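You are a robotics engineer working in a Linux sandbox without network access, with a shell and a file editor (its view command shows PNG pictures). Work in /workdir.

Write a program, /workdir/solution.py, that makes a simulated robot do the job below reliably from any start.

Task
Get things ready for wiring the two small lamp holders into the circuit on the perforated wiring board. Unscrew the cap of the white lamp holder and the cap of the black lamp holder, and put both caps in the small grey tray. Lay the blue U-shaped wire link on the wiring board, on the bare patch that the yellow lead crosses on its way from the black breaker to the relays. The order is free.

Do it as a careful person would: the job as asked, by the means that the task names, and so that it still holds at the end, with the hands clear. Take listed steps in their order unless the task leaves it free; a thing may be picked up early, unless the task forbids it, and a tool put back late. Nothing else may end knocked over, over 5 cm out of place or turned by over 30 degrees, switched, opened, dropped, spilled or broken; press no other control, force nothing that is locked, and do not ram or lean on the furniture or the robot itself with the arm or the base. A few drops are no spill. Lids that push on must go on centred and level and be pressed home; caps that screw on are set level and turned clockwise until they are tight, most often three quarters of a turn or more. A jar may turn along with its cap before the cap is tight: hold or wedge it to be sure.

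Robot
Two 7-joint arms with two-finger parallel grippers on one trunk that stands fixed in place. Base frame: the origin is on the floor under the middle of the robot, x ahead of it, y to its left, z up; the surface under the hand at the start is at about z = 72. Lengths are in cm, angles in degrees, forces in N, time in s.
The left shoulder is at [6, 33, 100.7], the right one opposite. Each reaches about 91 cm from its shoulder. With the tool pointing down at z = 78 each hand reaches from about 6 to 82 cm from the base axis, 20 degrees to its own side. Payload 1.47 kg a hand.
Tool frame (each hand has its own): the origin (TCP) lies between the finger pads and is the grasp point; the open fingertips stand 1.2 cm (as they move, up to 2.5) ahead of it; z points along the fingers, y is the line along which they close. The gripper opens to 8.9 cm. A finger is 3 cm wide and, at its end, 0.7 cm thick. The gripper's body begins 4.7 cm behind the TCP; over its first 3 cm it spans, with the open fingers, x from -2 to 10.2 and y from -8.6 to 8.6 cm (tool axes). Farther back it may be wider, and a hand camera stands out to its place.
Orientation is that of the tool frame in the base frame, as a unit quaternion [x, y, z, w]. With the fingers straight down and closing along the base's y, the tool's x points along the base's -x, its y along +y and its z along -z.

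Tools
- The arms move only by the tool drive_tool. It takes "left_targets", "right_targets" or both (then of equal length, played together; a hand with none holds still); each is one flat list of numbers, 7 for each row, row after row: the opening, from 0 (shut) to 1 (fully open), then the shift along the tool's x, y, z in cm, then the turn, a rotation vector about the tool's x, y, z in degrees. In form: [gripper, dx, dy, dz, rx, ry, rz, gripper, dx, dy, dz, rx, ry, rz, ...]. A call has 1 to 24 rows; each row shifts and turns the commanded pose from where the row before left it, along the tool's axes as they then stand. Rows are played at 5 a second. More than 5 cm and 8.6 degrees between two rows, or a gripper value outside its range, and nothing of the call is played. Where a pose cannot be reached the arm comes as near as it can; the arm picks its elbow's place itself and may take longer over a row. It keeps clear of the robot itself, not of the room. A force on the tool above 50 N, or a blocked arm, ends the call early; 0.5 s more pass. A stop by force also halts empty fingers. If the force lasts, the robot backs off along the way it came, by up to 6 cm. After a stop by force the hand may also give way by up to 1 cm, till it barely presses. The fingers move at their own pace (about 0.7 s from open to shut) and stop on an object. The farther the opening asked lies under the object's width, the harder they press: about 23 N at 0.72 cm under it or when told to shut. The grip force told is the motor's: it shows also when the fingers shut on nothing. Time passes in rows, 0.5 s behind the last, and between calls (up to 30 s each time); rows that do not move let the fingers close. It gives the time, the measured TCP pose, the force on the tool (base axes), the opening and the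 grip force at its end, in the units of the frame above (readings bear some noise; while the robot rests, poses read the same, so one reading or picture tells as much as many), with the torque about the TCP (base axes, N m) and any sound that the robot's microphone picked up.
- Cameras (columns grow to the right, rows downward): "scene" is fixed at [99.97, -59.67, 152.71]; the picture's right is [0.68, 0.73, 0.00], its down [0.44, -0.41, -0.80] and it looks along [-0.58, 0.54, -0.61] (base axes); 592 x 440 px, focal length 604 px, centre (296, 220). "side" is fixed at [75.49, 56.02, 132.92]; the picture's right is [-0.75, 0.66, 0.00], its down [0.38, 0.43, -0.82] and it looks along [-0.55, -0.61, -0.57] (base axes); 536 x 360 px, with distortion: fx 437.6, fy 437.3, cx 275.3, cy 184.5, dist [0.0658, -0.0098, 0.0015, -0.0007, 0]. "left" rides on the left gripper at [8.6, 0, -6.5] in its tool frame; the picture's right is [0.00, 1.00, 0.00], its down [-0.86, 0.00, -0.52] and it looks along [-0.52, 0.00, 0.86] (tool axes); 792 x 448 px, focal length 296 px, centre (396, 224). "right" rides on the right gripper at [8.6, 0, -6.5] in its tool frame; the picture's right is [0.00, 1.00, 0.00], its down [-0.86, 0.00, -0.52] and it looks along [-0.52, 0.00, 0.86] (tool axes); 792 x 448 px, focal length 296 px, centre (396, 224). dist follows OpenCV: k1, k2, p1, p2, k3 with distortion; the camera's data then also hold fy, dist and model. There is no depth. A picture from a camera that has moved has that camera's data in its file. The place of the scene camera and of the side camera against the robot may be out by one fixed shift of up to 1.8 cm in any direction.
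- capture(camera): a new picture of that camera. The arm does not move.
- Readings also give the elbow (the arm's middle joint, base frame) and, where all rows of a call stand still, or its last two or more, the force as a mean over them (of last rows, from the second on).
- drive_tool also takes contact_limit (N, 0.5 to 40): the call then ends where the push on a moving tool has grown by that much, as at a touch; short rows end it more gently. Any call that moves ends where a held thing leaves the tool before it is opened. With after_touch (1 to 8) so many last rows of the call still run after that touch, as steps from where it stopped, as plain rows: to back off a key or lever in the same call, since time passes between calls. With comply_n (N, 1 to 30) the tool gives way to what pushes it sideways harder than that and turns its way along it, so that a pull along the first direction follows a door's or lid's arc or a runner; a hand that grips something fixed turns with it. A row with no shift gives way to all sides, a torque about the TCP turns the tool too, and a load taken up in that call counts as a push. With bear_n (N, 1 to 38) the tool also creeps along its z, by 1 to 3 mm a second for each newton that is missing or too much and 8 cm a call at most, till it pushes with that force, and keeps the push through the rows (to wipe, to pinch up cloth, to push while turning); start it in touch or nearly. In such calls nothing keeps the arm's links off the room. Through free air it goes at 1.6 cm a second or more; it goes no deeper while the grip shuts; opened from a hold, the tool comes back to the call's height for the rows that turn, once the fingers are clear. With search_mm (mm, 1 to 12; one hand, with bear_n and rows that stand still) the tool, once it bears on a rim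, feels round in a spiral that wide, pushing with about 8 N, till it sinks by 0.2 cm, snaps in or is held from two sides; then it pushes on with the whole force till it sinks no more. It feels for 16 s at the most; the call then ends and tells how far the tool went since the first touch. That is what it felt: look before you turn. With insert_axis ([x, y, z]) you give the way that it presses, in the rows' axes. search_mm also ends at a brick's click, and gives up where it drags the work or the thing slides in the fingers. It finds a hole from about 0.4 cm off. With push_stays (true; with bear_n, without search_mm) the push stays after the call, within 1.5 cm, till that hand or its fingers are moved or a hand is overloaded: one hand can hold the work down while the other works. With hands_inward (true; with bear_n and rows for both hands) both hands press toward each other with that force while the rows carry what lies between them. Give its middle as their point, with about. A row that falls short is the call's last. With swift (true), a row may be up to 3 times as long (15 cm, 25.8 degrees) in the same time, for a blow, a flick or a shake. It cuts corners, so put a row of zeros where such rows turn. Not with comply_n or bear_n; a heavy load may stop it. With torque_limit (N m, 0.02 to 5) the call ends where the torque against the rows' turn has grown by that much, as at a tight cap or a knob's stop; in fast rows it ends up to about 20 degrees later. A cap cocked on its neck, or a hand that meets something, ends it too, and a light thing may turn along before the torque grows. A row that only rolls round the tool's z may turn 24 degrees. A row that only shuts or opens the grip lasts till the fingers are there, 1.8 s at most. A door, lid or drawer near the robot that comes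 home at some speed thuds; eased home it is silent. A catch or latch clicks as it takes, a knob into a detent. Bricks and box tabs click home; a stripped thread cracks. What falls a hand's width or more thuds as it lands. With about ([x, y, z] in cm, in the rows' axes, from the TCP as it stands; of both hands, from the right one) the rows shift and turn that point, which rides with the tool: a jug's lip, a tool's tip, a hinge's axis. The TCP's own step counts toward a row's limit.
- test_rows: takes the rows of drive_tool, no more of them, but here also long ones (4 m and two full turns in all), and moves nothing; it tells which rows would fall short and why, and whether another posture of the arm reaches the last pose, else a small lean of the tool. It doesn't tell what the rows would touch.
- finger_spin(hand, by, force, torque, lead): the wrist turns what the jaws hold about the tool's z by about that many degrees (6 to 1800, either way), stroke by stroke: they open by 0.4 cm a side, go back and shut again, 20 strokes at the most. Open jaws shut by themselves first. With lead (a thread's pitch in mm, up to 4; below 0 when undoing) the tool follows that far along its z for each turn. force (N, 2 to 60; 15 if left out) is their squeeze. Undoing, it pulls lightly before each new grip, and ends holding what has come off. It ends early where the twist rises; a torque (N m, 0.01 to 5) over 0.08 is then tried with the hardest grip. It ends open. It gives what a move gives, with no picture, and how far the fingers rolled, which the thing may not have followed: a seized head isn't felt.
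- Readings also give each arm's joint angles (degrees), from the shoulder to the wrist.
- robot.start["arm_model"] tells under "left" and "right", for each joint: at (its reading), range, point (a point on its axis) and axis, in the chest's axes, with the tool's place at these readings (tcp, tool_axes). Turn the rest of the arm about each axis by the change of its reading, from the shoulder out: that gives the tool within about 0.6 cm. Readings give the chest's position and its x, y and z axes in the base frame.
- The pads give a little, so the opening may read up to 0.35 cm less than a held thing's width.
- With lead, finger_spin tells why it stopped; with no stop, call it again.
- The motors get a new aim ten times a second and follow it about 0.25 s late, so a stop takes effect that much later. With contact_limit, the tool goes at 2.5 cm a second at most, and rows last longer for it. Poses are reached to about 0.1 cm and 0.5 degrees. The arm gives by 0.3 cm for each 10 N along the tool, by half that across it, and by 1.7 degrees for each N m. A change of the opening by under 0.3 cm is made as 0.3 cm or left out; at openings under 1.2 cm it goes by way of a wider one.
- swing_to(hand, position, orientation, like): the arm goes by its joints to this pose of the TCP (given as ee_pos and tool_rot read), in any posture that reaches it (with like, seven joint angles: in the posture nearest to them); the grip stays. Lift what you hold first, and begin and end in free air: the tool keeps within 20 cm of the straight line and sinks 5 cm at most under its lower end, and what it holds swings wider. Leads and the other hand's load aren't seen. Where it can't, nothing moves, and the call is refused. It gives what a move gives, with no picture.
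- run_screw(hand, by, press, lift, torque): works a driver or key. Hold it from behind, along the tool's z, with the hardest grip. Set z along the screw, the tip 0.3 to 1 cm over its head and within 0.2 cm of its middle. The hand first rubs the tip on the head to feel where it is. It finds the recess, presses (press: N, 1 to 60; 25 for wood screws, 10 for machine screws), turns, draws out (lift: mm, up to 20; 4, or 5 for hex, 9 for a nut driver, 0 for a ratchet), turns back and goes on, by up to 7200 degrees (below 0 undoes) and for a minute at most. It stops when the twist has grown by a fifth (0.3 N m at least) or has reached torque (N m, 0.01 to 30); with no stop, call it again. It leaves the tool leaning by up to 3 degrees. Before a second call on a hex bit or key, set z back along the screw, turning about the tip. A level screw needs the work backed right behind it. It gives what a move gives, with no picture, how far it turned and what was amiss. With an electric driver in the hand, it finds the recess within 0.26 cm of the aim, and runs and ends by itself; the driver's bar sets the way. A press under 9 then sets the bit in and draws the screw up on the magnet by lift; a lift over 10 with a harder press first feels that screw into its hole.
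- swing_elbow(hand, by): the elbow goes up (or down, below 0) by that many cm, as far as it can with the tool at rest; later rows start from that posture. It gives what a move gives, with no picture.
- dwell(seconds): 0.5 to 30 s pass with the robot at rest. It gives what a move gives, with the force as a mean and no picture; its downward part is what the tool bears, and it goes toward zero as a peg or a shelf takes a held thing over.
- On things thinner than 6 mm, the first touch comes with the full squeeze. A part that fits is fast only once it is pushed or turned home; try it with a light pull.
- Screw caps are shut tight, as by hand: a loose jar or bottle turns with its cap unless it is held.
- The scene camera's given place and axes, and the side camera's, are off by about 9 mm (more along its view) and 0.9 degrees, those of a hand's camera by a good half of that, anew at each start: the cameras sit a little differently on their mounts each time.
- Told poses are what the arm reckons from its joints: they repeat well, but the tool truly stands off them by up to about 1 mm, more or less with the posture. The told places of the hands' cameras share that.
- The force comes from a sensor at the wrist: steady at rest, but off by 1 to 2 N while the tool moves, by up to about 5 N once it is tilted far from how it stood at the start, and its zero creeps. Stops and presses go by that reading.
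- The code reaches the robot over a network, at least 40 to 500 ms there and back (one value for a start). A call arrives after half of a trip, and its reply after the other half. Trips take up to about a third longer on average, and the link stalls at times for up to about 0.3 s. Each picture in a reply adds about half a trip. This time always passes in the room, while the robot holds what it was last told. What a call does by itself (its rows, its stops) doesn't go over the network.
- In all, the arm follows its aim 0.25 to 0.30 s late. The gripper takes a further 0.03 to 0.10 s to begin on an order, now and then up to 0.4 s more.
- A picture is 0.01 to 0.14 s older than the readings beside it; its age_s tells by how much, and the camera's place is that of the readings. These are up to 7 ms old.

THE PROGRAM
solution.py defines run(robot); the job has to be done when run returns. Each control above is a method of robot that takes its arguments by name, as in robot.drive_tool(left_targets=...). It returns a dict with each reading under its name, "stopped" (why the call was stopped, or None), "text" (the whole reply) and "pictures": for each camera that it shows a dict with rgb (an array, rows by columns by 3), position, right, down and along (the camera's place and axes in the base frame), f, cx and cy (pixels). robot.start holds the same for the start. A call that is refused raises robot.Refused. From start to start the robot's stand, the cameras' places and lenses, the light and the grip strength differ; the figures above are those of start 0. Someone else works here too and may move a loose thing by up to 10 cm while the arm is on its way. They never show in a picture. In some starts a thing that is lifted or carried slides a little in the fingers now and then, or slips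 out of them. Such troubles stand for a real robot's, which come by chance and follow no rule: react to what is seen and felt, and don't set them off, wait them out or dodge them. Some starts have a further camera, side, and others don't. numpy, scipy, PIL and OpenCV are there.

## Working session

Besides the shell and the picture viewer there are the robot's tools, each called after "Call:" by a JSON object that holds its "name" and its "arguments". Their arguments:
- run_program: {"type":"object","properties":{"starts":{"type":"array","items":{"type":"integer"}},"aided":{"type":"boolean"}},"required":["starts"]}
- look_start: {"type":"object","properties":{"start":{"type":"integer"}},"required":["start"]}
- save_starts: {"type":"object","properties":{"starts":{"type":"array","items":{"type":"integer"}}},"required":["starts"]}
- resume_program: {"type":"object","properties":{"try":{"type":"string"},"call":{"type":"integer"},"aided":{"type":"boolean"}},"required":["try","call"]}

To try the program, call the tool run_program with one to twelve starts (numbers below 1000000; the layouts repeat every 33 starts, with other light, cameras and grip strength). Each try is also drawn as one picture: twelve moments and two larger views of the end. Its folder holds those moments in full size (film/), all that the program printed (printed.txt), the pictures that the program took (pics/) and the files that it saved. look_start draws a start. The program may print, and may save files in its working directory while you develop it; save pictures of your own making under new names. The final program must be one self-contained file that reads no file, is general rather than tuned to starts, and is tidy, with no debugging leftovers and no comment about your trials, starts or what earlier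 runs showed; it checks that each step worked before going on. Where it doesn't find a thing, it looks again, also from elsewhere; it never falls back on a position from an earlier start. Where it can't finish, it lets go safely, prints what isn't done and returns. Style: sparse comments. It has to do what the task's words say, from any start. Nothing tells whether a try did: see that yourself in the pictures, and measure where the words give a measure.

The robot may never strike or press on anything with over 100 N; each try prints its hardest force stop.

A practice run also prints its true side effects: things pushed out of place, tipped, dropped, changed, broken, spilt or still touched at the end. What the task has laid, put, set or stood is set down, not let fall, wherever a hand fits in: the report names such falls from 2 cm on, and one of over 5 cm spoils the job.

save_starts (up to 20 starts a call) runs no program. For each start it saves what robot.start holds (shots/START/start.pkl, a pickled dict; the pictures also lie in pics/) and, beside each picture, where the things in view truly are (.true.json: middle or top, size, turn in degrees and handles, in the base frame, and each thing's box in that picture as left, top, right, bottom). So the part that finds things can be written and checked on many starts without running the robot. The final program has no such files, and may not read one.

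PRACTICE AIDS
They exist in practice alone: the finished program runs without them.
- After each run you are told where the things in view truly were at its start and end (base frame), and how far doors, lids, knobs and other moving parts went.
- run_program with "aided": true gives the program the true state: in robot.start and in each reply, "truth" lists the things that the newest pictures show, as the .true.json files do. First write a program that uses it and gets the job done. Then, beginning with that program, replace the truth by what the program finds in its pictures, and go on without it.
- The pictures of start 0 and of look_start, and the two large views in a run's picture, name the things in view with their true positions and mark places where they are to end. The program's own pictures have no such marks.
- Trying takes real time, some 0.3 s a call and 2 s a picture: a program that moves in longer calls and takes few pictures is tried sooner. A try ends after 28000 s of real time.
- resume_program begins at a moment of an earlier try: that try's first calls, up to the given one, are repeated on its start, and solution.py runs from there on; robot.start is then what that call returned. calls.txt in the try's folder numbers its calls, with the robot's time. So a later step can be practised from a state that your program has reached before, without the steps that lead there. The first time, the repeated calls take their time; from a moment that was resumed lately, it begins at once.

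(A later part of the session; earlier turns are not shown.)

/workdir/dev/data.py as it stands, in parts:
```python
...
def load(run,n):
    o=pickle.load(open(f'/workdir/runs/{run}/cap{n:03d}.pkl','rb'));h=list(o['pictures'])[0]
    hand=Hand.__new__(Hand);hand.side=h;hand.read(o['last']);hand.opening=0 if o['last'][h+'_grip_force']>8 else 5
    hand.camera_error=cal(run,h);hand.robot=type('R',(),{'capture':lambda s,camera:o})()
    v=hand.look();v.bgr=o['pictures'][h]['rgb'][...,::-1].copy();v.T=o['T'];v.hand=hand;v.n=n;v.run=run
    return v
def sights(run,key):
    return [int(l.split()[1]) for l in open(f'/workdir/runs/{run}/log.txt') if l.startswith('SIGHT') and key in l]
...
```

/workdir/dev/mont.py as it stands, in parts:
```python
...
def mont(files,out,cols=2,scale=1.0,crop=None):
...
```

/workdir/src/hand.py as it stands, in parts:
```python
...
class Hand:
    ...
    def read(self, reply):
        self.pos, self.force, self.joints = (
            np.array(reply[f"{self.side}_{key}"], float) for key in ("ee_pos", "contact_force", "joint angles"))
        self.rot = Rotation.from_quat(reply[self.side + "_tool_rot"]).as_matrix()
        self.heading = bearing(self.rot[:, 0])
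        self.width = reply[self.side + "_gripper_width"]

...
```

```bash
cd /workdir && cat src/job.py; cat dev/spy.py dev/dbg.sh dev/data.py dev/stat.py
```

```text
def unscrew(hand, again):
    """Turns the gripped cap by its boss and bears down meanwhile, so that the holder stays put on the desk."""
    xy = hand.pos[:2]
    hand.grip(5.5)
    hand.roll(-90 if hand.sign * hand.joints[6] > -60 else 90)
    hand.grasp(*CAP_WIDTHS)  # centres the holder crosswise as well
    hand.grip(5.0)
    for stroke in range(3):
        first = stroke == 0
        hand.move([*xy, DESK + 8.2 + 0.1 * stroke])
        hand.roll((-75 if first and again else -108) - hand.sign * hand.joints[6])
        zero = hand.force
        hand.grasp(1.0, 2.8)
        hand.press(15, zero)
        if first and again:
            hand.roll(-35, step=10)  # a cap that has settled back has to enter its thread before it can leave it
        if first:
            hand.press(36 if again else 28, zero)
            hand.roll(30, step=5)
        for _ in range(3):
            hand.press(22, zero)
            hand.roll(70, step=10)
        hand.press(1, zero)
        hand.grip(5.0)
    hand.move([*xy, ON_HOLDER_Z], step=1, contact_limit=5)
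    hand.grasp(*CAP_WIDTHS)


class Job:
    def __init__(self, robot):
        self.robot = robot
        self.hands = [Hand(robot, side) for side in ("left", "right")]
        self.known = {}  # where each thing was last seen or held; a cap is listed once it has been lifted
        self.turned = set()

    def hand_for(self, *places):
        hand, other = sorted(self.hands, key=lambda h: max(apart(h.shoulder, place) for place in places))
        other.park()
        return hand

    def floor(self, xy):
        for name, half, top in (("board", BOARD_HALF, BOARD_TOP), ("tray", TRAY_HALF, TRAY_FLOOR)):
            if name in self.known and within(xy, self.known[name], half):
                return DESK + top
        return DESK

    def obstacles(self, but):
        shapes = {"tray": TRAY_WALLS, "board": BOARD_PARTS}
        for colour in COLOURS:
            shapes[f"{colour} holder"] = BODY + [0, 0, 0.6] if f"{colour} cap" in self.known else HOLDER
            shapes[f"{colour} cap"] = CAP + [0, 0, 1]
        return np.vstack([placed(shapes[name], pose) for name, pose in self.known.items()
                          if name in shapes and name != but])

    def candidates(self, view, name):
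        """Fits for the named thing, and the score that one of them has to reach."""
        if name == "tray":
            return find_box(view, TRAY), 0.8
        if name == "board":
            return find_board(view), 0.7
        if name == "blue link":
            return find_link(view, self.floor), 0.75
        colour, kind = name.split()
        if kind == "holder":
            shapes = (HOLDER, BODY) if f"{colour} cap" in self.known else (HOLDER,)
            fits = [fit for shape in shapes for fit in find_round(view, colour, shape)]
        else:
            fits = [fit for fit in find_round(view, colour, CAP, (self.known[name][:2], (15, 15)))
                    if apart(fit[1], self.known[f"{colour} holder"]) > 2.5]
        return [fit for fit in fits if self.floor(fit[1]) == DESK], 0.62

    def sight(self, view, name):
        fits, least = self.candidates(view, name)
        SIGHT(name, fits, least)
        return self.note(name, fits, least)

    def note(self, name, fits, least):
        score, pose = max(fits, key=lambda fit: fit[0], default=(0, None))
        if score >= least:
            self.known[name] = pose
        return score >= least

    def survey(self, spot):
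        hand = self.hand_for(spot)
        hand.opening = FULL_OPENING
        hand.travel((spot[0] + 2, spot[1]), SURVEY_Z)
        view = hand.look()
        return view, [name for name in STANDING if self.sight(view, name)]

    def search(self, name):
        """A view from above the thing, or None. Looks first where it was last."""
        for spot in [self.known[name], *LOOKOUTS] if name in self.known else LOOKOUTS:
            for _ in range(2):
                view, seen = self.survey(spot)
                if not (name in seen or name not in STANDING and self.sight(view, name)):
                    break
                if apart(self.known[name], spot) < 5:
                    return view
                spot = self.known[name]
        return None

    def find(self, name):
        view = self.search(name)
        if view is None:
            raise Setback(f"the {name} is not in sight")
        return view

    def best_grasp(self, hand, name, options):
        """Of (offset, turn, opening, drawback) about the thing, the one with room for the hand."""
        pose, obstacles = self.known[name], self.obstacles(name)
        tip_z = DESK + 4.3 if name.endswith("holder") else self.floor(pose)
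        rated = []
        for offset, turn, opening, drawback in options:
            xy, heading = beside(pose, offset), pose[2] + turn
            room = clearance(obstacles, xy, tip_z, heading, opening)
            wrist = abs(hand.wrist_at(xy, heading))
            rated.append((room - drawback - 0.0005 * wrist - (wrist > 160), xy, heading, opening))
        return max(rated, key=lambda option: option[0])[1:]

    def hover(self, hand, name, options):
        """Ends just above the thing, once a close look has shown it under the hand."""
        settled = False
        for _ in range(5):
            aim = self.known[name]
            xy, heading, hand.opening = self.best_grasp(hand, name, options)
            hand.travel(xy, self.floor(aim) + 10, heading)
            if settled:
                return
            if not self.sight(hand.look(), name):
                break
            settled = apart(aim, self.known[name]) < 1 and abs(wrap(aim[2] - self.known[name][2])) < 15
        raise Setback(f"the {name} is no longer where it was")

    def carry(self, hand, name, xy, heading, **options):
        """Takes the held thing there as low as the things on the way allow."""
        obstacles = self.obstacles(name)
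        path = np.linspace([*hand.pos[:2], hand.heading], [*xy, hand.heading + hand.turn_to(xy, heading)], 40)
        for z in np.arange(DESK + 5.5, TRAVEL_Z, 0.25):
            if all(clearance(obstacles, pose[:2], z - 3.3, pose[2], hand.width) > 0.4 for pose in path):
                break
        try:
            hand.to_height(z, step=1)
            hand.move([*xy, z], heading, step=2, **options)
        finally:
            self.known[name] = np.r_[hand.pos[:2], 0]

    def pick_up_cap(self, cap):
        hand = self.hand_for(self.known[cap], self.known["tray"])
        self.hover(hand, cap, CAP_GRASPS)
        hand.to_height(DESK + 2.9, step=2, contact_limit=5)
        hand.grasp(2.3, CAP_WIDTHS[1])
        return hand

    def take_off_cap(self, colour):
        cap, holder = f"{colour} cap", f"{colour} holder"
        self.find(holder)
        hand = self.hand_for(self.known[holder], self.known["tray"])
        self.hover(hand, holder, CAP_GRASPS)
        hand.to_height(ON_HOLDER_Z, step=2, contact_limit=5)
        hand.grasp(*CAP_WIDTHS)
        again = colour in self.turned
        self.turned.add(colour)
        unscrew(hand, again)
        stand = self.known[holder] = self.known[cap] = np.r_[hand.pos[:2], 0]
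        away = bearing(stand - self.known["tray"])
        hand.to_height(ON_HOLDER_Z + 1, step=0.4)
        hand.move([*stand[:2] - 4 * direction(away), ON_HOLDER_Z + 1], away, step=1.5)
        if not body_at(hand.look(), colour, np.r_[stand[:2], away]):
            del self.known[cap]
            hand.move([*stand[:2], ON_HOLDER_Z + 1], step=1.5)
            raise Setback(f"the {holder} came up with its cap")
        return hand

    def cap_to_tray(self, colour):
        """True if the cap is seen in the tray; otherwise makes one attempt to put it there."""
        cap = f"{colour} cap"
        view = self.find("tray")
        if cap in self.known:
            SIGHT(cap, find_cap_in_tray(view, colour, self.known["tray"]), 0.55, 'in tray')
        if cap in self.known and self.note(cap, find_cap_in_tray(view, colour, self.known["tray"]), 0.55):
            return True
        others = [pose for name, pose in self.known.items() if name.endswith("cap") and name != cap]
        spot = free_spot(view, self.known["tray"], others)
        hand = self.pick_up_cap(cap) if cap in self.known and self.search(cap) else self.take_off_cap(colour)
        for _ in range(3):
            tray = self.known["tray"]
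            self.carry(hand, cap, tray[:2] + 2.5 * direction(wrap(tray[2], 180)), wrap(tray[2], 180))
            if not self.sight(hand.look(), "tray"):
                hand.to_height(SURVEY_Z)
                self.sight(hand.look(), "tray")
            elif apart(tray, self.known["tray"]) < 2:
                break
        else:
            raise Setback("the tray is not under the hand")
        tray = self.known["tray"]
        self.carry(hand, cap, beside(tray, spot), wrap(tray[2], 180))
        hand.let_go()
        return False

    def link_to_board(self):
        """True if the link is seen on the bare patch; otherwise makes one attempt to lay it there."""
        name = "blue link"
        self.find("board")
        self.find(name)
        link, board = self.known[name], self.known["board"]
        if within(beside(link, grid((0, 0), (1.6, 0.8), 1.6)), board, PATCH_HALF, PATCH_CENTRE):
            return True
        hand = self.hand_for(link, beside(board, PATCH_CENTRE))
        self.hover(hand, name, LINK_GRASPS)
        link = self.known[name]
        hand.to_height(self.floor(link) + 3.6, step=2, contact_limit=5)
        hand.lower_to_touch(DESK + 1.5)
        hand.grasp(0.8, 3.8)
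        # on the side of the patch that the lead leaves free, entered from the board's edge
        ahead = (link[:2] - hand.pos[:2]) @ direction(hand.heading)
        goal = np.array([4.1 + 0.3 * hand.width, 7.5 - 0.5 * ahead])
        if apart(link, beside(board, goal)) > 12:
            self.carry(hand, name, beside(board, goal + [0, 9.5]), board[2] + 90)
        self.carry(hand, name, beside(board, goal), board[2] + 90, contact_limit=5)
        hand.let_go()
        return False

    def attempt(self, step, *arguments):
        try:
            for hand in self.hands:
                hand.let_go()
            return step(*arguments)
        except (Setback, self.robot.Refused) as trouble:
            print("Setback:", trouble)
            return False

    def stand_clear(self):
        for hand in self.hands:
            hand.park()
        return True


def run(robot):
    job = Job(robot)
    steps = {f"the {colour} cap in the tray": (job.cap_to_tray, colour) for colour in COLOURS}
    steps["the blue link on the wiring board"] = (job.link_to_board,)
    steps["the hands clear"] = (job.stand_clear,)
    for _ in range(2):  # the second round checks that everything still holds
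        undone = [goal for goal, step in steps.items() if not any(job.attempt(*step) for _ in range(5))]
    print("Not done: " + "; ".join(undone) if undone else "Done.")

import pickle
_LOG=open('log.txt','w')
SPY=None
def LOG(*a):
    print(*a,file=_LOG,flush=True)
TRUE={'tray':'grey link tray','board':'free corner of the practice board','blue link':'blue wire link','black holder':'black lamp holder','white holder':'white lamp holder','black cap':'black holder cap','white cap':'white holder cap'}
def SIGHT(name,fits,least,tag=''):
    fits=sorted(fits,key=lambda f:-f[0]);t=SPY.T.get(TRUE[name]);c=None
    if t:
        c=np.array(t.get('centre',t.get('top')))[:2]
        if name=='board': c=c-turned((2.5,7),t['yaw']+90)
    good=[f for f in fits if c is not None and apart(f[1],c)<1.5];bad=[f for f in fits if c is None or apart(f[1],c)>=1.5]
    LOG('SIGHT',SPY.n,'|',name,tag,'|',round(float(good[0][0]),2) if good else 0,round(float(bad[0][0]),2) if bad else 0,least,'|',np.round(good[0][1][:2]-c,2) if good else '', np.round(bad[0][1],1) if bad else '')
class Spy:
    def __init__(s,robot):
        s._r=robot; s.start=robot.start; s.Refused=robot.Refused; s.T={}; s.n=0; s.last=robot.start; s.shots=[]; s.note(robot.start,'start')
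    def note(s,o,name):
        if 'left_ee_pos' in o: s.last=o
        for t in o.get('truth') or []:
            k=t['name']; c=t.get('centre',t.get('top'))
            if k in s.T and c is not None:
                p=s.T[k]; d=np.array(c)-p.get('centre',p.get('top'))
                held=min(np.linalg.norm(np.array(s.last[h+'_ee_pos'])-c)+(0 if s.last[h+'_grip_force']>8 and s.last[h+'_gripper_width']>0.5 else 99) for h in('left','right'))<8
                if np.linalg.norm(d)>0.7 and not held:
                    m=f"MOVED call {s.n} {k} {p.get('centre',p.get('top'))}->{c} yaw {p.get('yaw')}->{t.get('yaw')} tilt {t.get('tilt')} L {s.last['left_ee_pos']} R {s.last['right_ee_pos']}"
                    print(m);LOG(m)
            s.T[k]=t
        if o.get('stopped'): LOG('STOP',s.n,o['stopped'][:90])
        if name=='capture':
            pickle.dump(dict(T=dict(s.T),seen=o.get('truth'),pictures=o['pictures'],last={k:v for k,v in s.last.items() if k not in('pictures','truth','arm_model')}),open(f'cap{s.n:03d}.pkl','wb'))
        return o
    def __getattr__(s,name):
        def call(**k):
            s.n+=1
            o=s.note(getattr(s._r,name)(**k),name)
            if name=='drive_tool':
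                h='left' if 'left_targets' in k else 'right'
                LOG('  ',s.n,h,o[h+'_ee_pos'],'hd',round(bearing(Rotation.from_quat(o[h+'_tool_rot']).as_matrix()[:,0])),'w',o[h+'_gripper_width'],'F',o[h+'_contact_force'],'Tz',o[h+'_wrist_torque'][2],'j7',o[h+'_joint angles'][6])
            return o
        return call
_run=run
def run(robot):
    global SPY
    np.set_printoptions(precision=2,suppress=True,linewidth=200)
    SPY=Spy(robot)
    _run(SPY)
    for k in('black lamp holder','white lamp holder','black holder cap','white holder cap','blue wire link','grey link tray','free corner of the practice board'):
        t=SPY.T.get(k)
        if t: LOG('END',k,t.get('centre',t.get('top')),t.get('yaw'),t.get('tilt'))
#!/bin/bash
cd /workdir; cat src/base.py src/view.py src/find.py src/hand.py src/job.py "$@" dev/spy.py > solution.py
import sys,pickle,glob,os,time,json,warnings
warnings.simplefilter('ignore')
sys.path.insert(0,'/workdir/dev');from mont import mont
def LOG(*a): pass
def SIGHT(*a): pass
for f in ('base','view','find','hand','job'): exec(open(f'/workdir/src/{f}.py').read())
np.set_printoptions(precision=2,suppress=True,linewidth=200)
_cal={}
def cal(run,h):
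    if (run,h) not in _cal:
        s=int(run.split('start')[1]);f=f'/workdir/shots/{s}/start.pkl'
        if os.path.exists(f):
            d=pickle.load(open(f,'rb'))
            _cal[run,h]=calibrate(d['pictures'][h],np.array(d[h+'_ee_pos']),Rotation.from_quat(d[h+'_tool_rot']).as_matrix(),d[h+'_gripper_width'])
        else:
            L=[l for l in open(f'/workdir/runs/{run}/log.txt') if l.startswith('calibration')][h=='right']
            _cal[run,h]=np.array(L.split('[')[1].strip(' ]\n').split(),float).reshape(2,3)@upright(180)
    return _cal[run,h]
def load(run,n):
    o=pickle.load(open(f'/workdir/runs/{run}/cap{n:03d}.pkl','rb'));h=list(o['pictures'])[0]
    hand=Hand.__new__(Hand);hand.side=h;hand.read(o['last']);hand.opening=0 if o['last'][h+'_grip_force']>8 else 5
    hand.camera_error=cal(run,h);hand.robot=type('R',(),{'capture':lambda s,camera:o})()
    v=hand.look();v.bgr=o['pictures'][h]['rgb'][...,::-1].copy();v.T=o['T'];v.hand=hand;v.n=n;v.run=run
    return v
def sights(run,key):
    return [int(l.split()[1]) for l in open(f'/workdir/runs/{run}/log.txt') if l.startswith('SIGHT') and key in l]
def caps(run): return [int(f[-7:-4]) for f in sorted(glob.glob(f'/workdir/runs/{run}/cap*.pkl'))]
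def rect(v,z,x0,x1,y0,y1,S):
    X,Y=np.meshgrid(np.arange(x0*S,x1*S)/S,np.arange(y0*S,y1*S)/S,indexing='ij')
    m=v.project(np.stack([X,Y,X*0+z],-1)).astype(np.float32)
    return cv2.remap(v.bgr,m[...,0],m[...,1],cv2.INTER_CUBIC)
import sys,glob,numpy as np,re
from collections import defaultdict
S=defaultdict(list)
for pat in sys.argv[1:]:
  for d in sorted(glob.glob(f'/workdir/runs/{pat}_start*'),key=lambda d:int(d.split('start')[1])):
    L=open(d+'/log.txt').read().splitlines();E={}
    for l in L:
        if l.startswith('SIGHT'):
            _,name,sc,rest=l.split('|');S[name.strip()].append([float(x) for x in sc.split()])
        if l.startswith('END'):
            m=re.match(r'END (.*) \[(.*)\] (\S+) (\S+)',l);E[m[1]]=(np.array(eval(m[2])),m[3],m[4])
    t=E['grey link tray'][0];g=E['free corner of the practice board'][0];f=lambda k,o:f"{np.round(E[k][0]-o*[1,1,0],1)}t{E[k][2]}" if k in E else None
    tz=[abs(float(l.split('Tz')[1].split()[0])) for l in L if 'Tz' in l]
    print(d.split('/')[-1],'B',f('black holder cap',t),'W',f('white holder cap',t),'link',f('blue wire link',g),'yaws',E['black lamp holder'][1],E['white lamp holder'][1],'body',[round(float(l.split()[2]),2) for l in L if l.startswith('BODY')],'Tz',max(tz),open(d+'/printed.txt').read().strip().splitlines()[-1][:40])
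for k,a in S.items():
    a=np.array(a);g=a[a[:,0]>0,0];print(f'{k:22s} n{len(a)} thr {a[0,2]} true pct',np.percentile(g,[0,5,25,50]).round(2) if len(g) else None,'zero',(a[:,0]==0).sum(),'false top',np.sort(a[:,1])[-3:],'false wins',((a[:,1]>=a[:,2])&(a[:,1]>a[:,0])).sum())
```

```bash
cd /workdir && ls runs | tail -30 && grep -v '^SIGHT' runs/015_start14/log.txt | sed -n 1,75p | cut -c1-170
```

```text
006_start0
007_start1
007_start2
007_start3
007_start4
008_start5
009_start0
010_start1
010_start2
010_start3
010_start4
010_start5
010_start6
010_start7
010_start8
011_start4
011_start5
012_start4
012_start9
013_start0
013_start10
014_start0
015_start0
015_start11
015_start12
015_start13
015_start14
015_start15
015_start16
015_start17
calibration 0.7965442099892628 [-0.06 -0.05  0.35  0.59  0.04 -0.68]
calibration 0.7294578978647156 [-0.3   0.28  0.96 -0.14  0.2   0.08]
   1 right [29.95, -38.02, 102.92] hd 0 w 8.88 F [0.1, 0.1, -0.5] Tz -0.01 j7 9.8
   2 right [30.06, -38.01, 102.99] hd 0 w 8.88 F [-0.3, 0.0, 0.2] Tz 0.0 j7 9.7
   3 left [44.1, 12.31, 100.06] hd -7 w 8.88 F [0.0, -0.1, 0.0] Tz 0.0 j7 24.1
   4 left [44.05, 12.02, 100.01] hd 0 w 8.88 F [-0.1, 0.1, 0.1] Tz 0.0 j7 31.5
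   5 left [43.95, 11.96, 99.95] hd 0 w 8.88 F [0.0, -0.1, 0.0] Tz 0.0 j7 31.5
   7 left [29.95, 37.99, 102.89] hd 0 w 8.88 F [0.4, -0.4, 0.3] Tz 0.01 j7 17.4
   8 left [30.0, 38.04, 103.01] hd 0 w 8.88 F [0.2, -0.4, 0.1] Tz 0.01 j7 17.3
   9 right [46.93, -0.43, 100.11] hd 0 w 8.88 F [0.1, 0.1, 0.0] Tz -0.01 j7 38.3
   10 right [47.0, -0.39, 100.03] hd 0 w 8.88 F [-0.1, 0.0, 0.1] Tz -0.01 j7 38.3
   12 right [29.88, -38.0, 102.82] hd 0 w 8.88 F [-0.2, 0.3, -0.1] Tz 0.0 j7 10.3
   13 right [30.01, -38.0, 103.03] hd 0 w 8.88 F [-0.5, 0.5, -0.1] Tz -0.01 j7 10.3
   14 left [45.0, 0.11, 87.83] hd 0 w 6.48 F [0.1, -0.4, 0.1] Tz 0.01 j7 36.5
   15 left [44.89, -0.03, 82.06] hd 0 w 6.48 F [-0.1, 0.2, 0.1] Tz 0.01 j7 34.6
   17 left [45.04, -0.29, 81.95] hd 0 w 6.48 F [0.2, 0.2, 0.1] Tz 0.0 j7 33.6
   18 left [44.99, -0.32, 78.65] hd 0 w 6.48 F [-0.1, -0.1, 0.0] Tz 0.01 j7 33.1
   19 left [45.01, -0.28, 78.69] hd 0 w 3.52 F [0.1, -0.4, -0.2] Tz 0.0 j7 33.1
   20 left [45.01, -0.28, 78.69] hd 0 w 5.47 F [0.2, 0.0, -0.1] Tz 0.0 j7 33.1
   21 left [45.03, -0.25, 78.71] hd -90 w 5.47 F [0.1, 0.2, -0.1] Tz 0.0 j7 -49.5
   22 left [45.03, -0.3, 78.7] hd -90 w 3.31 F [0.1, -0.3, 0.4] Tz 0.0 j7 -49.3
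   23 left [45.03, -0.29, 78.7] hd -90 w 5.04 F [0.0, -0.3, 0.3] Tz 0.0 j7 -49.3
   24 left [44.99, -0.23, 80.21] hd -90 w 5.04 F [0.3, 0.4, 0.0] Tz 0.0 j7 -49.3
   25 left [44.99, -0.34, 80.17] hd -149 w 5.04 F [-0.2, 0.0, 0.5] Tz 0.01 j7 -104.0
   26 left [45.01, -0.29, 80.15] hd -149 w 1.44 F [-0.2, 0.0, 0.0] Tz 0.01 j7 -103.9
   27 left [44.96, -0.26, 80.13] hd -149 w 1.44 F [-3.0, 2.8, 14.9] Tz 0.0 j7 -103.9
   28 left [44.91, -0.18, 80.09] hd -149 w 1.44 F [0.9, 0.6, 12.5] Tz 0.0 j7 -103.7
   29 left [44.92, -0.18, 80.09] hd -149 w 1.44 F [-1.1, 0.8, 16.4] Tz 0.0 j7 -103.8
   30 left [44.89, -0.17, 80.04] hd -149 w 1.44 F [0.4, 0.7, 24.5] Tz -0.04 j7 -103.6
   31 left [44.89, -0.16, 79.93] hd -149 w 1.44 F [0.3, -0.8, 26.8] Tz -0.02 j7 -103.7
   32 left [44.94, -0.2, 79.93] hd -119 w 1.44 F [1.9, -2.9, 25.1] Tz -0.03 j7 -76.1
   33 left [44.96, -0.2, 79.94] hd -119 w 1.44 F [-1.4, -0.2, 24.5] Tz -0.01 j7 -76.0
   34 left [44.96, -0.2, 79.94] hd -119 w 1.44 F [0.5, 0.2, 22.7] Tz -0.01 j7 -75.9
   35 left [45.1, -0.19, 79.94] hd -49 w 1.44 F [3.0, 0.0, 22.2] Tz -0.03 j7 -11.7
   36 left [45.11, -0.21, 79.94] hd -49 w 1.44 F [-0.2, 0.5, 24.9] Tz -0.01 j7 -11.7
   37 left [45.1, -0.2, 79.94] hd -49 w 1.44 F [1.4, -0.6, 21.2] Tz -0.01 j7 -11.6
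   38 left [45.11, -0.21, 79.94] hd -49 w 1.44 F [-0.7, 1.2, 23.8] Tz 0.0 j7 -11.7
   39 left [45.15, -0.06, 79.97] hd 21 w 1.44 F [0.7, 2.1, 23.7] Tz -0.02 j7 52.1
   40 left [45.15, -0.06, 79.97] hd 21 w 1.44 F [-0.7, 1.6, 24.8] Tz 0.0 j7 52.0
   41 left [45.16, -0.06, 79.97] hd 21 w 1.44 F [-0.1, -0.3, 20.5] Tz 0.01 j7 51.9
   42 left [45.16, -0.06, 79.97] hd 21 w 1.44 F [-0.9, 0.1, 22.7] Tz 0.0 j7 51.9
   43 left [45.04, 0.03, 80.0] hd 91 w 1.44 F [-4.2, 1.9, 27.8] Tz -0.03 j7 116.1
   44 left [44.88, 0.03, 80.01] hd 91 w 1.44 F [0.0, -0.4, 0.5] Tz 0.0 j7 116.6
   45 left [44.88, 0.04, 80.01] hd 91 w 4.99 F [0.3, 0.0, -0.1] Tz 0.0 j7 116.6
   46 left [45.04, -0.28, 80.37] hd 91 w 4.99 F [0.4, -0.1, -0.2] Tz 0.01 j7 116.9
   47 left [44.95, -0.32, 80.36] hd -134 w 4.99 F [0.0, -0.2, -0.1] Tz -0.01 j7 -91.4
   48 left [44.98, -0.28, 80.34] hd -134 w 1.4 F [0.3, -0.3, 0.1] Tz 0.0 j7 -91.3
   49 left [44.97, -0.22, 80.35] hd -134 w 1.4 F [-2.4, 2.2, 14.7] Tz -0.01 j7 -91.4
   50 left [44.86, -0.16, 80.31] hd -134 w 1.4 F [-1.6, 0.6, 13.5] Tz -0.01 j7 -91.3
   51 left [44.82, -0.14, 80.29] hd -134 w 1.4 F [-2.2, 1.4, 15.5] Tz 0.0 j7 -91.2
   52 left [44.81, -0.13, 80.28] hd -134 w 1.4 F [-0.2, -0.4, 14.4] Tz 0.0 j7 -91.3
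   53 left [44.82, -0.13, 80.27] hd -134 w 1.4 F [0.9, -0.2, 19.7] Tz -0.02 j7 -91.1
   54 left [44.82, -0.13, 80.27] hd -134 w 1.4 F [-0.1, 0.9, 21.7] Tz -0.02 j7 -91.1
   55 left [44.87, -0.13, 80.27] hd -64 w 1.4 F [1.4, -0.3, 20.9] Tz -0.02 j7 -26.9
   56 left [44.87, -0.04, 80.29] hd 6 w 1.4 F [1.3, -0.1, 22.1] Tz -0.02 j7 38.3
   57 left [44.85, -0.0, 80.28] hd 76 w 1.4 F [-0.9, 1.3, 24.0] Tz -0.02 j7 101.8
   58 left [44.78, 0.01, 80.28] hd 77 w 1.36 F [0.9, -0.1, 3.0] Tz 0.02 j7 102.4
   59 left [44.73, 0.05, 80.28] hd 76 w 1.36 F [-0.5, -0.5, 1.4] Tz 0.0 j7 102.4
   60 left [44.74, 0.05, 80.28] hd 76 w 4.96 F [-0.2, -0.5, -0.1] Tz 0.0 j7 102.4
   61 left [45.05, -0.28, 80.39] hd 76 w 4.96 F [0.0, -0.2, -0.2] Tz 0.0 j7 101.9
   62 left [45.04, -0.27, 80.32] hd -134 w 4.96 F [0.4, -0.4, -0.1] Tz 0.01 j7 -92.0
   63 left [45.04, -0.29, 80.35] hd -134 w 1.44 F [0.3, -0.4, -0.1] Tz 0.01 j7 -92.7
   64 left [44.99, -0.27, 80.33] hd -134 w 1.44 F [-1.9, 2.7, 14.3] Tz 0.0 j7 -92.5
   65 left [44.86, -0.14, 80.27] hd -134 w 1.44 F [-2.1, 1.3, 13.8] Tz -0.01 j7 -92.6
   66 left [44.67, -0.05, 80.21] hd -134 w 1.4 F [-1.8, 0.3, 12.8] Tz -0.02 j7 -92.6
   67 left [44.66, -0.05, 80.21] hd -134 w 1.4 F [0.9, -1.2, 12.4] Tz -0.01 j7 -92.6
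   68 left [44.66, -0.05, 80.21] hd -134 w 1.4 F [0.0, 1.0, 15.9] Tz -0.02 j7 -92.5
   69 left [44.65, -0.04, 80.19] hd -134 w 1.4 F [0.9, 0.2, 19.8] Tz -0.02 j7 -92.5
   70 left [44.65, -0.04, 80.18] hd -134 w 1.4 F [0.2, -1.0, 21.4] Tz -0.03 j7 -92.7
   71 left [44.7, -0.04, 80.19] hd -64 w 1.4 F [1.5, -0.5, 23.0] Tz -0.03 j7 -26.9
   72 left [44.76, 0.03, 80.19] hd 6 w 1.4 F [1.1, 0.9, 23.8] Tz -0.03 j7 37.4
   73 left [44.76, 0.04, 80.18] hd 76 w 1.4 F [-0.4, 1.4, 26.2] Tz -0.03 j7 100.9
   74 left [44.53, 0.22, 80.19] hd 76 w 1.4 F [0.0, -0.1, 0.4] Tz 0.01 j7 101.4
   75 left [44.54, 0.22, 80.18] hd 76 w 4.96 F [0.3, -0.3, -0.1] Tz 0.0 j7 101.4
   76 left [45.03, -0.37, 78.57] hd 76 w 4.96 F [0.0, -0.4, -0.1] Tz 0.0 j7 99.7
```

```bash
cd /workdir && grep -v '^SIGHT' runs/015_start14/log.txt | sed -n 76,100p | cut -c1-200; grep -h SIGHT runs/015_start14/log.txt | head -12; for s in 0 11 12 13 15 16 17; do grep END runs/015_start$s/log.txt | head -2 | tr '\n' ' '; echo; done; head -5 runs/015_start14/calls.txt | cut -c1-300
```

```text
   77 left [45.01, -0.35, 78.59] hd 76 w 3.36 F [-0.4, -0.2, 0.1] Tz 0.01 j7 99.7
   78 left [44.98, -0.31, 79.68] hd 76 w 3.36 F [0.2, -0.3, -0.5] Tz -0.01 j7 101.1
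   79 left [43.1, 3.2, 79.68] hd -62 w 3.36 F [0.2, 0.0, -0.3] Tz 0.01 j7 -27.5
BODY black 0.9747635482193587
   81 left [43.28, 3.05, 78.13] hd -62 w 3.36 F [-2.4, 1.9, 10.8] Tz -0.02 j7 -29.4
MOVED call 82 black lamp holder [45.0, 0.2, 73.7]->[45.0, 1.9, 73.7] yaw -84.0->-163.0 tilt 93 L [40.29, 12.98, 77.05] R [30.02, -38.01, 103.14]
   82 left [40.29, 12.98, 77.05] hd 0 w 3.36 F [0.5, -0.3, 0.1] Tz 0.0 j7 23.9
   84 left [40.3, 12.95, 77.44] hd 0 w 3.36 F [0.0, 0.2, -0.3] Tz 0.0 j7 23.3
   85 left [40.97, 11.69, 77.53] hd 0 w 3.36 F [-0.1, 0.2, 0.2] Tz 0.01 j7 23.9
STOP 86 stopped in row 13 (left hand): the force on the tool changed by as much as was asked; the 
   86 left [41.01, 11.65, 75.31] hd 0 w 3.36 F [0.3, -0.5, 0.0] Tz 0.0 j7 20.9
   87 left [41.01, 11.65, 75.31] hd 0 w 4.37 F [0.0, -0.3, 0.3] Tz 0.0 j7 20.9
   88 left [40.99, 11.65, 88.04] hd 0 w 4.32 F [0.0, -0.1, 0.2] Tz -0.01 j7 33.6
   89 right [30.0, -37.99, 103.02] hd 0 w 8.88 F [0.0, 0.0, 0.5] Tz -0.01 j7 10.3
   90 left [40.15, 12.73, 100.0] hd 0 w 8.88 F [0.0, 0.0, -0.1] Tz 0.0 j7 37.8
   91 left [40.19, 12.72, 99.99] hd 0 w 8.88 F [0.5, 0.0, -0.4] Tz 0.0 j7 37.2
   93 right [30.0, -37.99, 103.02] hd 0 w 8.88 F [-0.1, 0.2, 0.2] Tz 0.0 j7 10.2
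   94 left [40.08, 12.63, 99.98] hd 0 w 8.88 F [0.2, -0.4, -0.4] Tz 0.0 j7 37.4
   96 right [30.0, -37.99, 103.02] hd 0 w 8.88 F [-0.2, 0.2, 0.3] Tz 0.0 j7 10.3
   97 left [42.1, 24.43, 99.99] hd 0 w 8.88 F [0.0, -0.4, -0.4] Tz 0.0 j7 25.7
   98 left [42.12, 24.38, 100.01] hd 0 w 8.88 F [0.1, -0.2, 0.0] Tz -0.01 j7 25.9
   100 right [30.04, -37.98, 102.91] hd 0 w 8.88 F [0.0, 0.0, 0.2] Tz 0.0 j7 9.8
   101 left [40.16, 24.68, 88.02] hd 0 w 6.48 F [0.1, 0.1, 0.5] Tz 0.0 j7 26.1
   102 left [40.3, 24.66, 82.02] hd 0 w 6.48 F [-0.1, -0.2, -0.3] Tz 0.0 j7 21.2
   104 left [40.37, 24.72, 82.05] hd 0 w 6.48 F [0.1, -0.1, 0.2] Tz 0.0 j7 20.6
SIGHT 6 | tray  | 0.99 0.32 0.8 | [ 0.11 -0.4 ] [41.3 12.6  0.1]
SIGHT 6 | board  | 0.66 0 0.7 | [-0.15 -0.17] 
SIGHT 6 | black holder  | 0.83 0.34 0.62 | [-0.03 -0.36] [ 37.9 -19.6   0. ]
SIGHT 6 | white holder  | 1.0 0.23 0.62 | [ 0.19 -0.56] [54.8 36.   0. ]
SIGHT 11 | tray  | 1.0 0.32 0.8 | [-0.03 -0.16] [ 47.7 -22.9 -90.3]
SIGHT 11 | board  | 0.66 0.37 0.7 | [-0.2   0.02] [ 43.8 -31.2   0.1]
SIGHT 11 | black holder  | 0.83 0.26 0.62 | [-0.16 -0.05] [ 38.6 -21.    0. ]
SIGHT 11 | white holder  | 1.0 0.23 0.62 | [-0.01 -0.26] [ 51.9 -16.7   0. ]
SIGHT 16 | black holder  | 0.88 0.32 0.62 | [-0.   -0.29] [43.1 -0.3  0. ]
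SIGHT 83 | tray  | 0.98 0.13 0.8 | [ 0.15 -0.23] [ 37.3  14.4 -14.4]
SIGHT 92 | tray  | 1.0 0.35 0.8 | [ 0.11 -0.4 ] [41.1 12.6 -0.4]
SIGHT 92 | board  | 0.42 0 0.7 | [-0.15 -0.14] 
END black lamp holder [45.1, 5.1, 73.7] -85.0 0 END white lamp holder [40.0, 30.2, 73.7] -86.0 0 
END black lamp holder [44.9, 0.3, 73.7] -89.0 0 END white lamp holder [40.1, 25.0, 73.7] -87.0 0 
END black lamp holder [45.0, 5.1, 73.7] -84.0 0 END white lamp holder [40.4, 30.2, 73.7] -85.0 0 
END black lamp holder [44.9, -5.0, 73.7] -83.0 0 END white lamp holder [39.1, 23.6, 73.7] -95.0 0 
END black lamp holder [45.0, 4.9, 73.7] -88.0 0 END white lamp holder [40.2, 30.1, 73.7] -87.0 0 
END black lamp holder [44.9, -5.2, 73.7] -88.0 0 END white lamp holder [40.3, 20.0, 73.7] -90.0 0 
END black lamp holder [44.8, 0.1, 73.7] -87.0 0 END white lamp holder [40.1, 25.0, 73.7] -87.0 0 
1 5.9 s drive_tool
2 7.0 s drive_tool
3 12.7 s drive_tool
4 13.8 s drive_tool
5 14.9 s drive_tool
```

```bash
cd /workdir && python3 dev/stat.py 015 | tail -12; cat dev/v8.py; cat dev/mont.py; ls runs/015_start13/ | head -50; python3 -c "
import pickle
o=pickle.load(open('runs/015_start13/cap006.pkl','rb'))
for k,v in o['T'].items(): print(k,{a:b for a,b in v.items() if a in('centre','top','size','yaw')})
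"
```

```text
015_start15 B [ 1.7  0.3 73.7]t0 W [-4.9 -1.  73.9]t6 link [ 2.2  0.5 73.7]t0 yaws -88.0 -87.0 body [0.88, 0.81] Tz 0.07 Done.
015_start16 B [ 3.1 -1.2 73.8]t3 W [-1.6 -0.9 73.8]t4 link [ 2.3  0.6 73.7]t0 yaws -88.0 -90.0 body [0.9, 0.83] Tz 0.05 Done.
015_start17 B [ 1.3  0.4 73.9]t5 W [-5.5 -0.7 73.9]t6 link [ 2.1  1.2 73.7]t180 yaws -87.0 -87.0 body [0.96, 0.85] Tz 0.05 Done.
tray                   n212 thr 0.8 true pct [0.64 0.86 0.99 1.  ] zero 5 false top [0.62 0.64 0.66] false wins 0
board                  n194 thr 0.7 true pct [0.39 0.41 0.53 0.76] zero 54 false top [0.51 0.51 0.53] false wins 0
black holder           n203 thr 0.62 true pct [0.53 0.63 0.73 0.81] zero 0 false top [0.58 0.59 0.6 ] false wins 0
white holder           n212 thr 0.62 true pct [0.37 0.49 0.99 1.  ] zero 45 false top [0.8  0.82 0.85] false wins 18
black cap in tray      n17 thr 0.55 true pct [0.28 0.58 0.71 0.88] zero 0 false top [0. 0. 0.] false wins 0
white cap in tray      n16 thr 0.55 true pct [0.45 0.5  0.79 0.98] zero 0 false top [0. 0. 0.] false wins 0
blue link              n47 thr 0.75 true pct [0.67 0.72 0.92 0.97] zero 0 false top [0.49 0.49 0.61] false wins 0
black cap              n8 thr 0.62 true pct None zero 8 false top [0. 0. 0.] false wins 0
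white cap              n16 thr 0.62 true pct None zero 16 false top [0.09 0.5  0.5 ] false wins 0
exec(open('/workdir/dev/data.py').read())
for run in sys.argv[1:]:
  for colour in COLOURS:
    for n in sights(run,colour+' holder left'):
        v=load(run,n);b=v.T[colour+' lamp holder']['centre'];h=v.hand
        stand=np.r_[h.pos[:2]+3*direction(h.heading),0];cue=v.cue(colour)
        out=[]
        for shape in(BODY,revolved((1.85,3.5))):
            s,p=fit_outline(v,cue,shape,stand,False);out+=[round(s,2),round(apart(p,stand),2)]
        disc=revolved((0.9,0),(1.4,0))[:,:2]+stand[:2]
        far=disc[(disc-stand[:2])@direction(h.heading)>0.3]
        print(run,colour,n,'HANG' if b[2]>74.2 else 'left',out,'disc',np.nanmean(v.plan(cue[1],disc,75.5)).round(2),'far',np.nanmean(v.plan(cue[1],far,75.5)).round(2))
import cv2,numpy as np,sys
def mont(files,out,cols=2,scale=1.0,crop=None):
    ims=[]
    for f in files:
        im=cv2.imread(f) if isinstance(f,str) else f
        if crop: im=im[crop[1]:crop[3],crop[0]:crop[2]]
        im=cv2.resize(im,None,fx=scale,fy=scale,interpolation=cv2.INTER_CUBIC if scale>1 else cv2.INTER_AREA)
        ims.append(im)
    h=max(i.shape[0] for i in ims);w=max(i.shape[1] for i in ims)
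    rows=(len(ims)+cols-1)//cols
    M=np.zeros((rows*h,cols*w,3),np.uint8)
    for k,i in enumerate(ims):
        r,c=divmod(k,cols);M[r*h:r*h+i.shape[0],c*w:c*w+i.shape[1]]=i
    cv2.imwrite(out,M)
if __name__=='__main__':
    out=sys.argv[1];cols=int(sys.argv[2]);scale=float(sys.argv[3])
    mont(sys.argv[4:],out,cols,scale)
calls.txt
cap007.pkl
cap011.pkl
cap016.pkl
cap020.pkl
cap078.pkl
cap081.pkl
cap084.pkl
cap086.pkl
cap089.pkl
cap099.pkl
cap102.pkl
cap106.pkl
cap110.pkl
cap115.pkl
cap120.pkl
cap125.pkl
cap129.pkl
cap134.pkl
cap139.pkl
cap144.pkl
cap148.pkl
cap152.pkl
cap156.pkl
cap161.pkl
cap165.pkl
cap169.pkl
cap174.pkl
cap178.pkl
cap182.pkl
cap192.pkl
cap196.pkl
cap200.pkl
cap211.pkl
cap216.pkl
cap221.pkl
cap225.pkl
cap240.pkl
cap244.pkl
cap251.pkl
cap254.pkl
cap258.pkl
cap262.pkl
cap272.pkl
cap276.pkl
cap280.pkl
cap290.pkl
cap294.pkl
cap298.pkl
cap308.pklTraceback (most recent call last):
  File "<string>", line 3, in <module>
    o=pickle.load(open('runs/015_start13/cap006.pkl','rb'))
                  ~~~~^^^^^^^^^^^^^^^^^^^^^^^^^^^^^^^^^^^^
FileNotFoundError: [Errno 2] No such file or directory: 'runs/015_start13/cap006.pkl'
```

```bash
cd /workdir && python3 -c "
import pickle
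o=pickle.load(open('runs/015_start13/cap007.pkl','rb'))
for k,v in o['T'].items(): print(k,{a:b for a,b in v.items() if a in('centre','top','size','yaw')})
"; grep -h "white holder" runs/015_start*/log.txt | awk -F'|' '{split($3,a," "); if (a[2]>0.55) print}' | head -30
cat > dev/w1.py <<'E'
exec(open('/workdir/dev/data.py').read())
ims=[]
for run,n in [('015_start13',7),('015_start13',115),('015_start17',None),('015_start16',None)]:
    if n is None: n=sights(run,'white cap in tray')[-1]
    v=load(run,n); ims.append(v.bgr)
mont(ims,'/workdir/viz/a.png',2,1.0)
E
python3 dev/w1.py
```

```text
blue wire link {'centre': [32.3, -2.0, 72.1], 'size': [3.3, 1.6, 0.3], 'yaw': 0.0}
free corner of the practice board {'top': [46.5, -25.0, 73.6], 'size': [7.0, 9.0], 'yaw': -90.0}
white lamp holder {'centre': [40.0, 20.0, 73.7], 'size': [3.9, 3.7, 3.5], 'yaw': -90.0}
black lamp holder {'centre': [45.0, -5.0, 73.7], 'size': [3.9, 3.7, 3.5], 'yaw': -90.0}
white holder cap {'centre': [40.0, 20.0, 76.8], 'size': [3.5, 3.3, 2.7], 'yaw': -90.0}
first relay dial cover {'centre': [49.3, -30.3, 81.4]}
first relay test button {'centre': [49.5, -31.7, 81.4]}
narrow yellow wire link {'centre': [43.1, 10.0, 72.5], 'size': [3.3, 1.6, 0.3], 'yaw': 56.0}
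white charging cable {'centre': [50.1, 29.9, 74.9]}
feed lead relay end {'centre': [47.0, -30.0, 79.6], 'size': [2.5, 0.3, 0.4], 'yaw': -3.0}
narrow black wire link {'centre': [38.0, 10.2, 72.5], 'size': [3.3, 1.6, 0.3], 'yaw': 33.0}
first relay reset button {'centre': [48.9, -32.9, 81.2]}
yellow feed lead {'centre': [42.0, -23.7, 77.0]}
grey link tray {'centre': [38.0, 8.0, 73.1], 'size': [17.0, 12.0, 2.2], 'yaw': 0.0}
charging cable plug {'centre': [50.8, 11.1, 72.3], 'size': [2.5, 1.0, 0.6], 'yaw': -78.0}
breaker lever {'centre': [38.1, -24.4, 76.9]}
second relay reset button {'centre': [48.6, -37.6, 81.2]}
second relay dial cover {'centre': [49.1, -35.0, 81.4]}
second relay test button {'centre': [49.3, -36.4, 81.4]}
green rocker switch {'centre': [38.1, -33.7, 75.4]}
second relay current dial {'centre': [49.2, -35.1, 81.1]}
wide orange wire link {'centre': [43.9, 4.9, 72.5], 'size': [3.3, 1.8, 0.3], 'yaw': 125.0}
wide grey wire link {'centre': [38.6, 4.8, 72.5], 'size': [3.3, 1.8, 0.3], 'yaw': 102.0}
black holder cap {'centre': [45.0, -5.0, 76.8], 'size': [3.5, 3.3, 2.7], 'yaw': -90.0}
SIGHT 230 | white holder  | 1.0 0.62 0.62 | [ 0.28 -0.33] [ 58.2 -23.6   0. ]
SIGHT 249 | white holder  | 1.0 0.62 0.62 | [ 0.26 -0.39] [ 58.2 -23.7   0. ]
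SIGHT 236 | white holder  | 1.0 0.65 0.62 | [ 0.37 -0.41] [ 58.4 -28.6   0. ]
SIGHT 255 | white holder  | 1.0 0.65 0.62 | [ 0.36 -0.43] [ 58.4 -28.6   0. ]
SIGHT 237 | white holder  | 1.0 0.65 0.62 | [-0.37 -0.22] [ 57.7 -23.5   0. ]
SIGHT 148 | white holder  | 0.51 0.63 0.62 | [ 0.18 -0.26] [53.9 43.9  0. ]
SIGHT 152 | white holder  | 0 0.85 0.62 |  [53.1 41.5  0. ]
SIGHT 165 | white holder  | 0.48 0.79 0.62 | [ 0.08 -0.08] [53.2 41.8  0. ]
SIGHT 169 | white holder  | 0 0.59 0.62 |  [52.8 41.9  0. ]
SIGHT 178 | white holder  | 0.48 0.82 0.62 | [ 0.12 -0.07] [53.2 41.7  0. ]
SIGHT 182 | white holder  | 0 0.65 0.62 |  [52.8 41.9  0. ]
SIGHT 196 | white holder  | 0.47 0.8 0.62 | [ 0.09 -0.1 ] [52.3 41.1  0. ]
SIGHT 200 | white holder  | 0 0.71 0.62 |  [51.9 41.2  0. ]
SIGHT 244 | white holder  | 0 0.6 0.62 |  [ 58.1 -33.5   0. ]
SIGHT 258 | white holder  | 0.48 0.8 0.62 | [ 0.11 -0.11] [52.4 40.8  0. ]
SIGHT 262 | white holder  | 0 0.75 0.62 |  [51.9 40.9  0. ]
SIGHT 276 | white holder  | 0.5 0.79 0.62 | [ 0.14 -0.1 ] [52.4 40.5  0. ]
SIGHT 280 | white holder  | 0 0.75 0.62 |  [51.9 40.6  0. ]
SIGHT 294 | white holder  | 0.48 0.8 0.62 | [ 0.09 -0.1 ] [52.4 40.3  0. ]
SIGHT 298 | white holder  | 0 0.76 0.62 |  [52.  40.4  0. ]
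SIGHT 312 | white holder  | 0.49 0.79 0.62 | [ 0.1  -0.06] [52.4 40.1  0. ]
SIGHT 316 | white holder  | 0 0.74 0.62 |  [52.  40.1  0. ]
SIGHT 330 | white holder  | 0.5 0.8 0.62 | [ 0.12 -0.04] [52.5 39.9  0. ]
SIGHT 334 | white holder  | 0 0.73 0.62 |  [52.  39.8  0. ]
SIGHT 349 | white holder  | 0 0.64 0.62 |  [ 58.1 -33.4   0. ]
SIGHT 99 | white holder  | 0.99 0.66 0.62 | [ 0.25 -0.34] [53.9 49.1  0. ]
SIGHT 239 | white holder  | 1.0 0.62 0.62 | [ 0.01 -0.31] [ 58.  -28.7   0. ]
SIGHT 258 | white holder  | 1.0 0.63 0.62 | [ 0.01 -0.24] [ 58.  -28.6   0. ]
SIGHT 242 | white holder  | 0.99 0.6 0.62 | [ 0.29 -1.19] [ 58.3 -23.8   0. ]
SIGHT 98 | white holder  | 0.99 0.7 0.62 | [0.45 0.04] [54.1 44.4  0. ]
```

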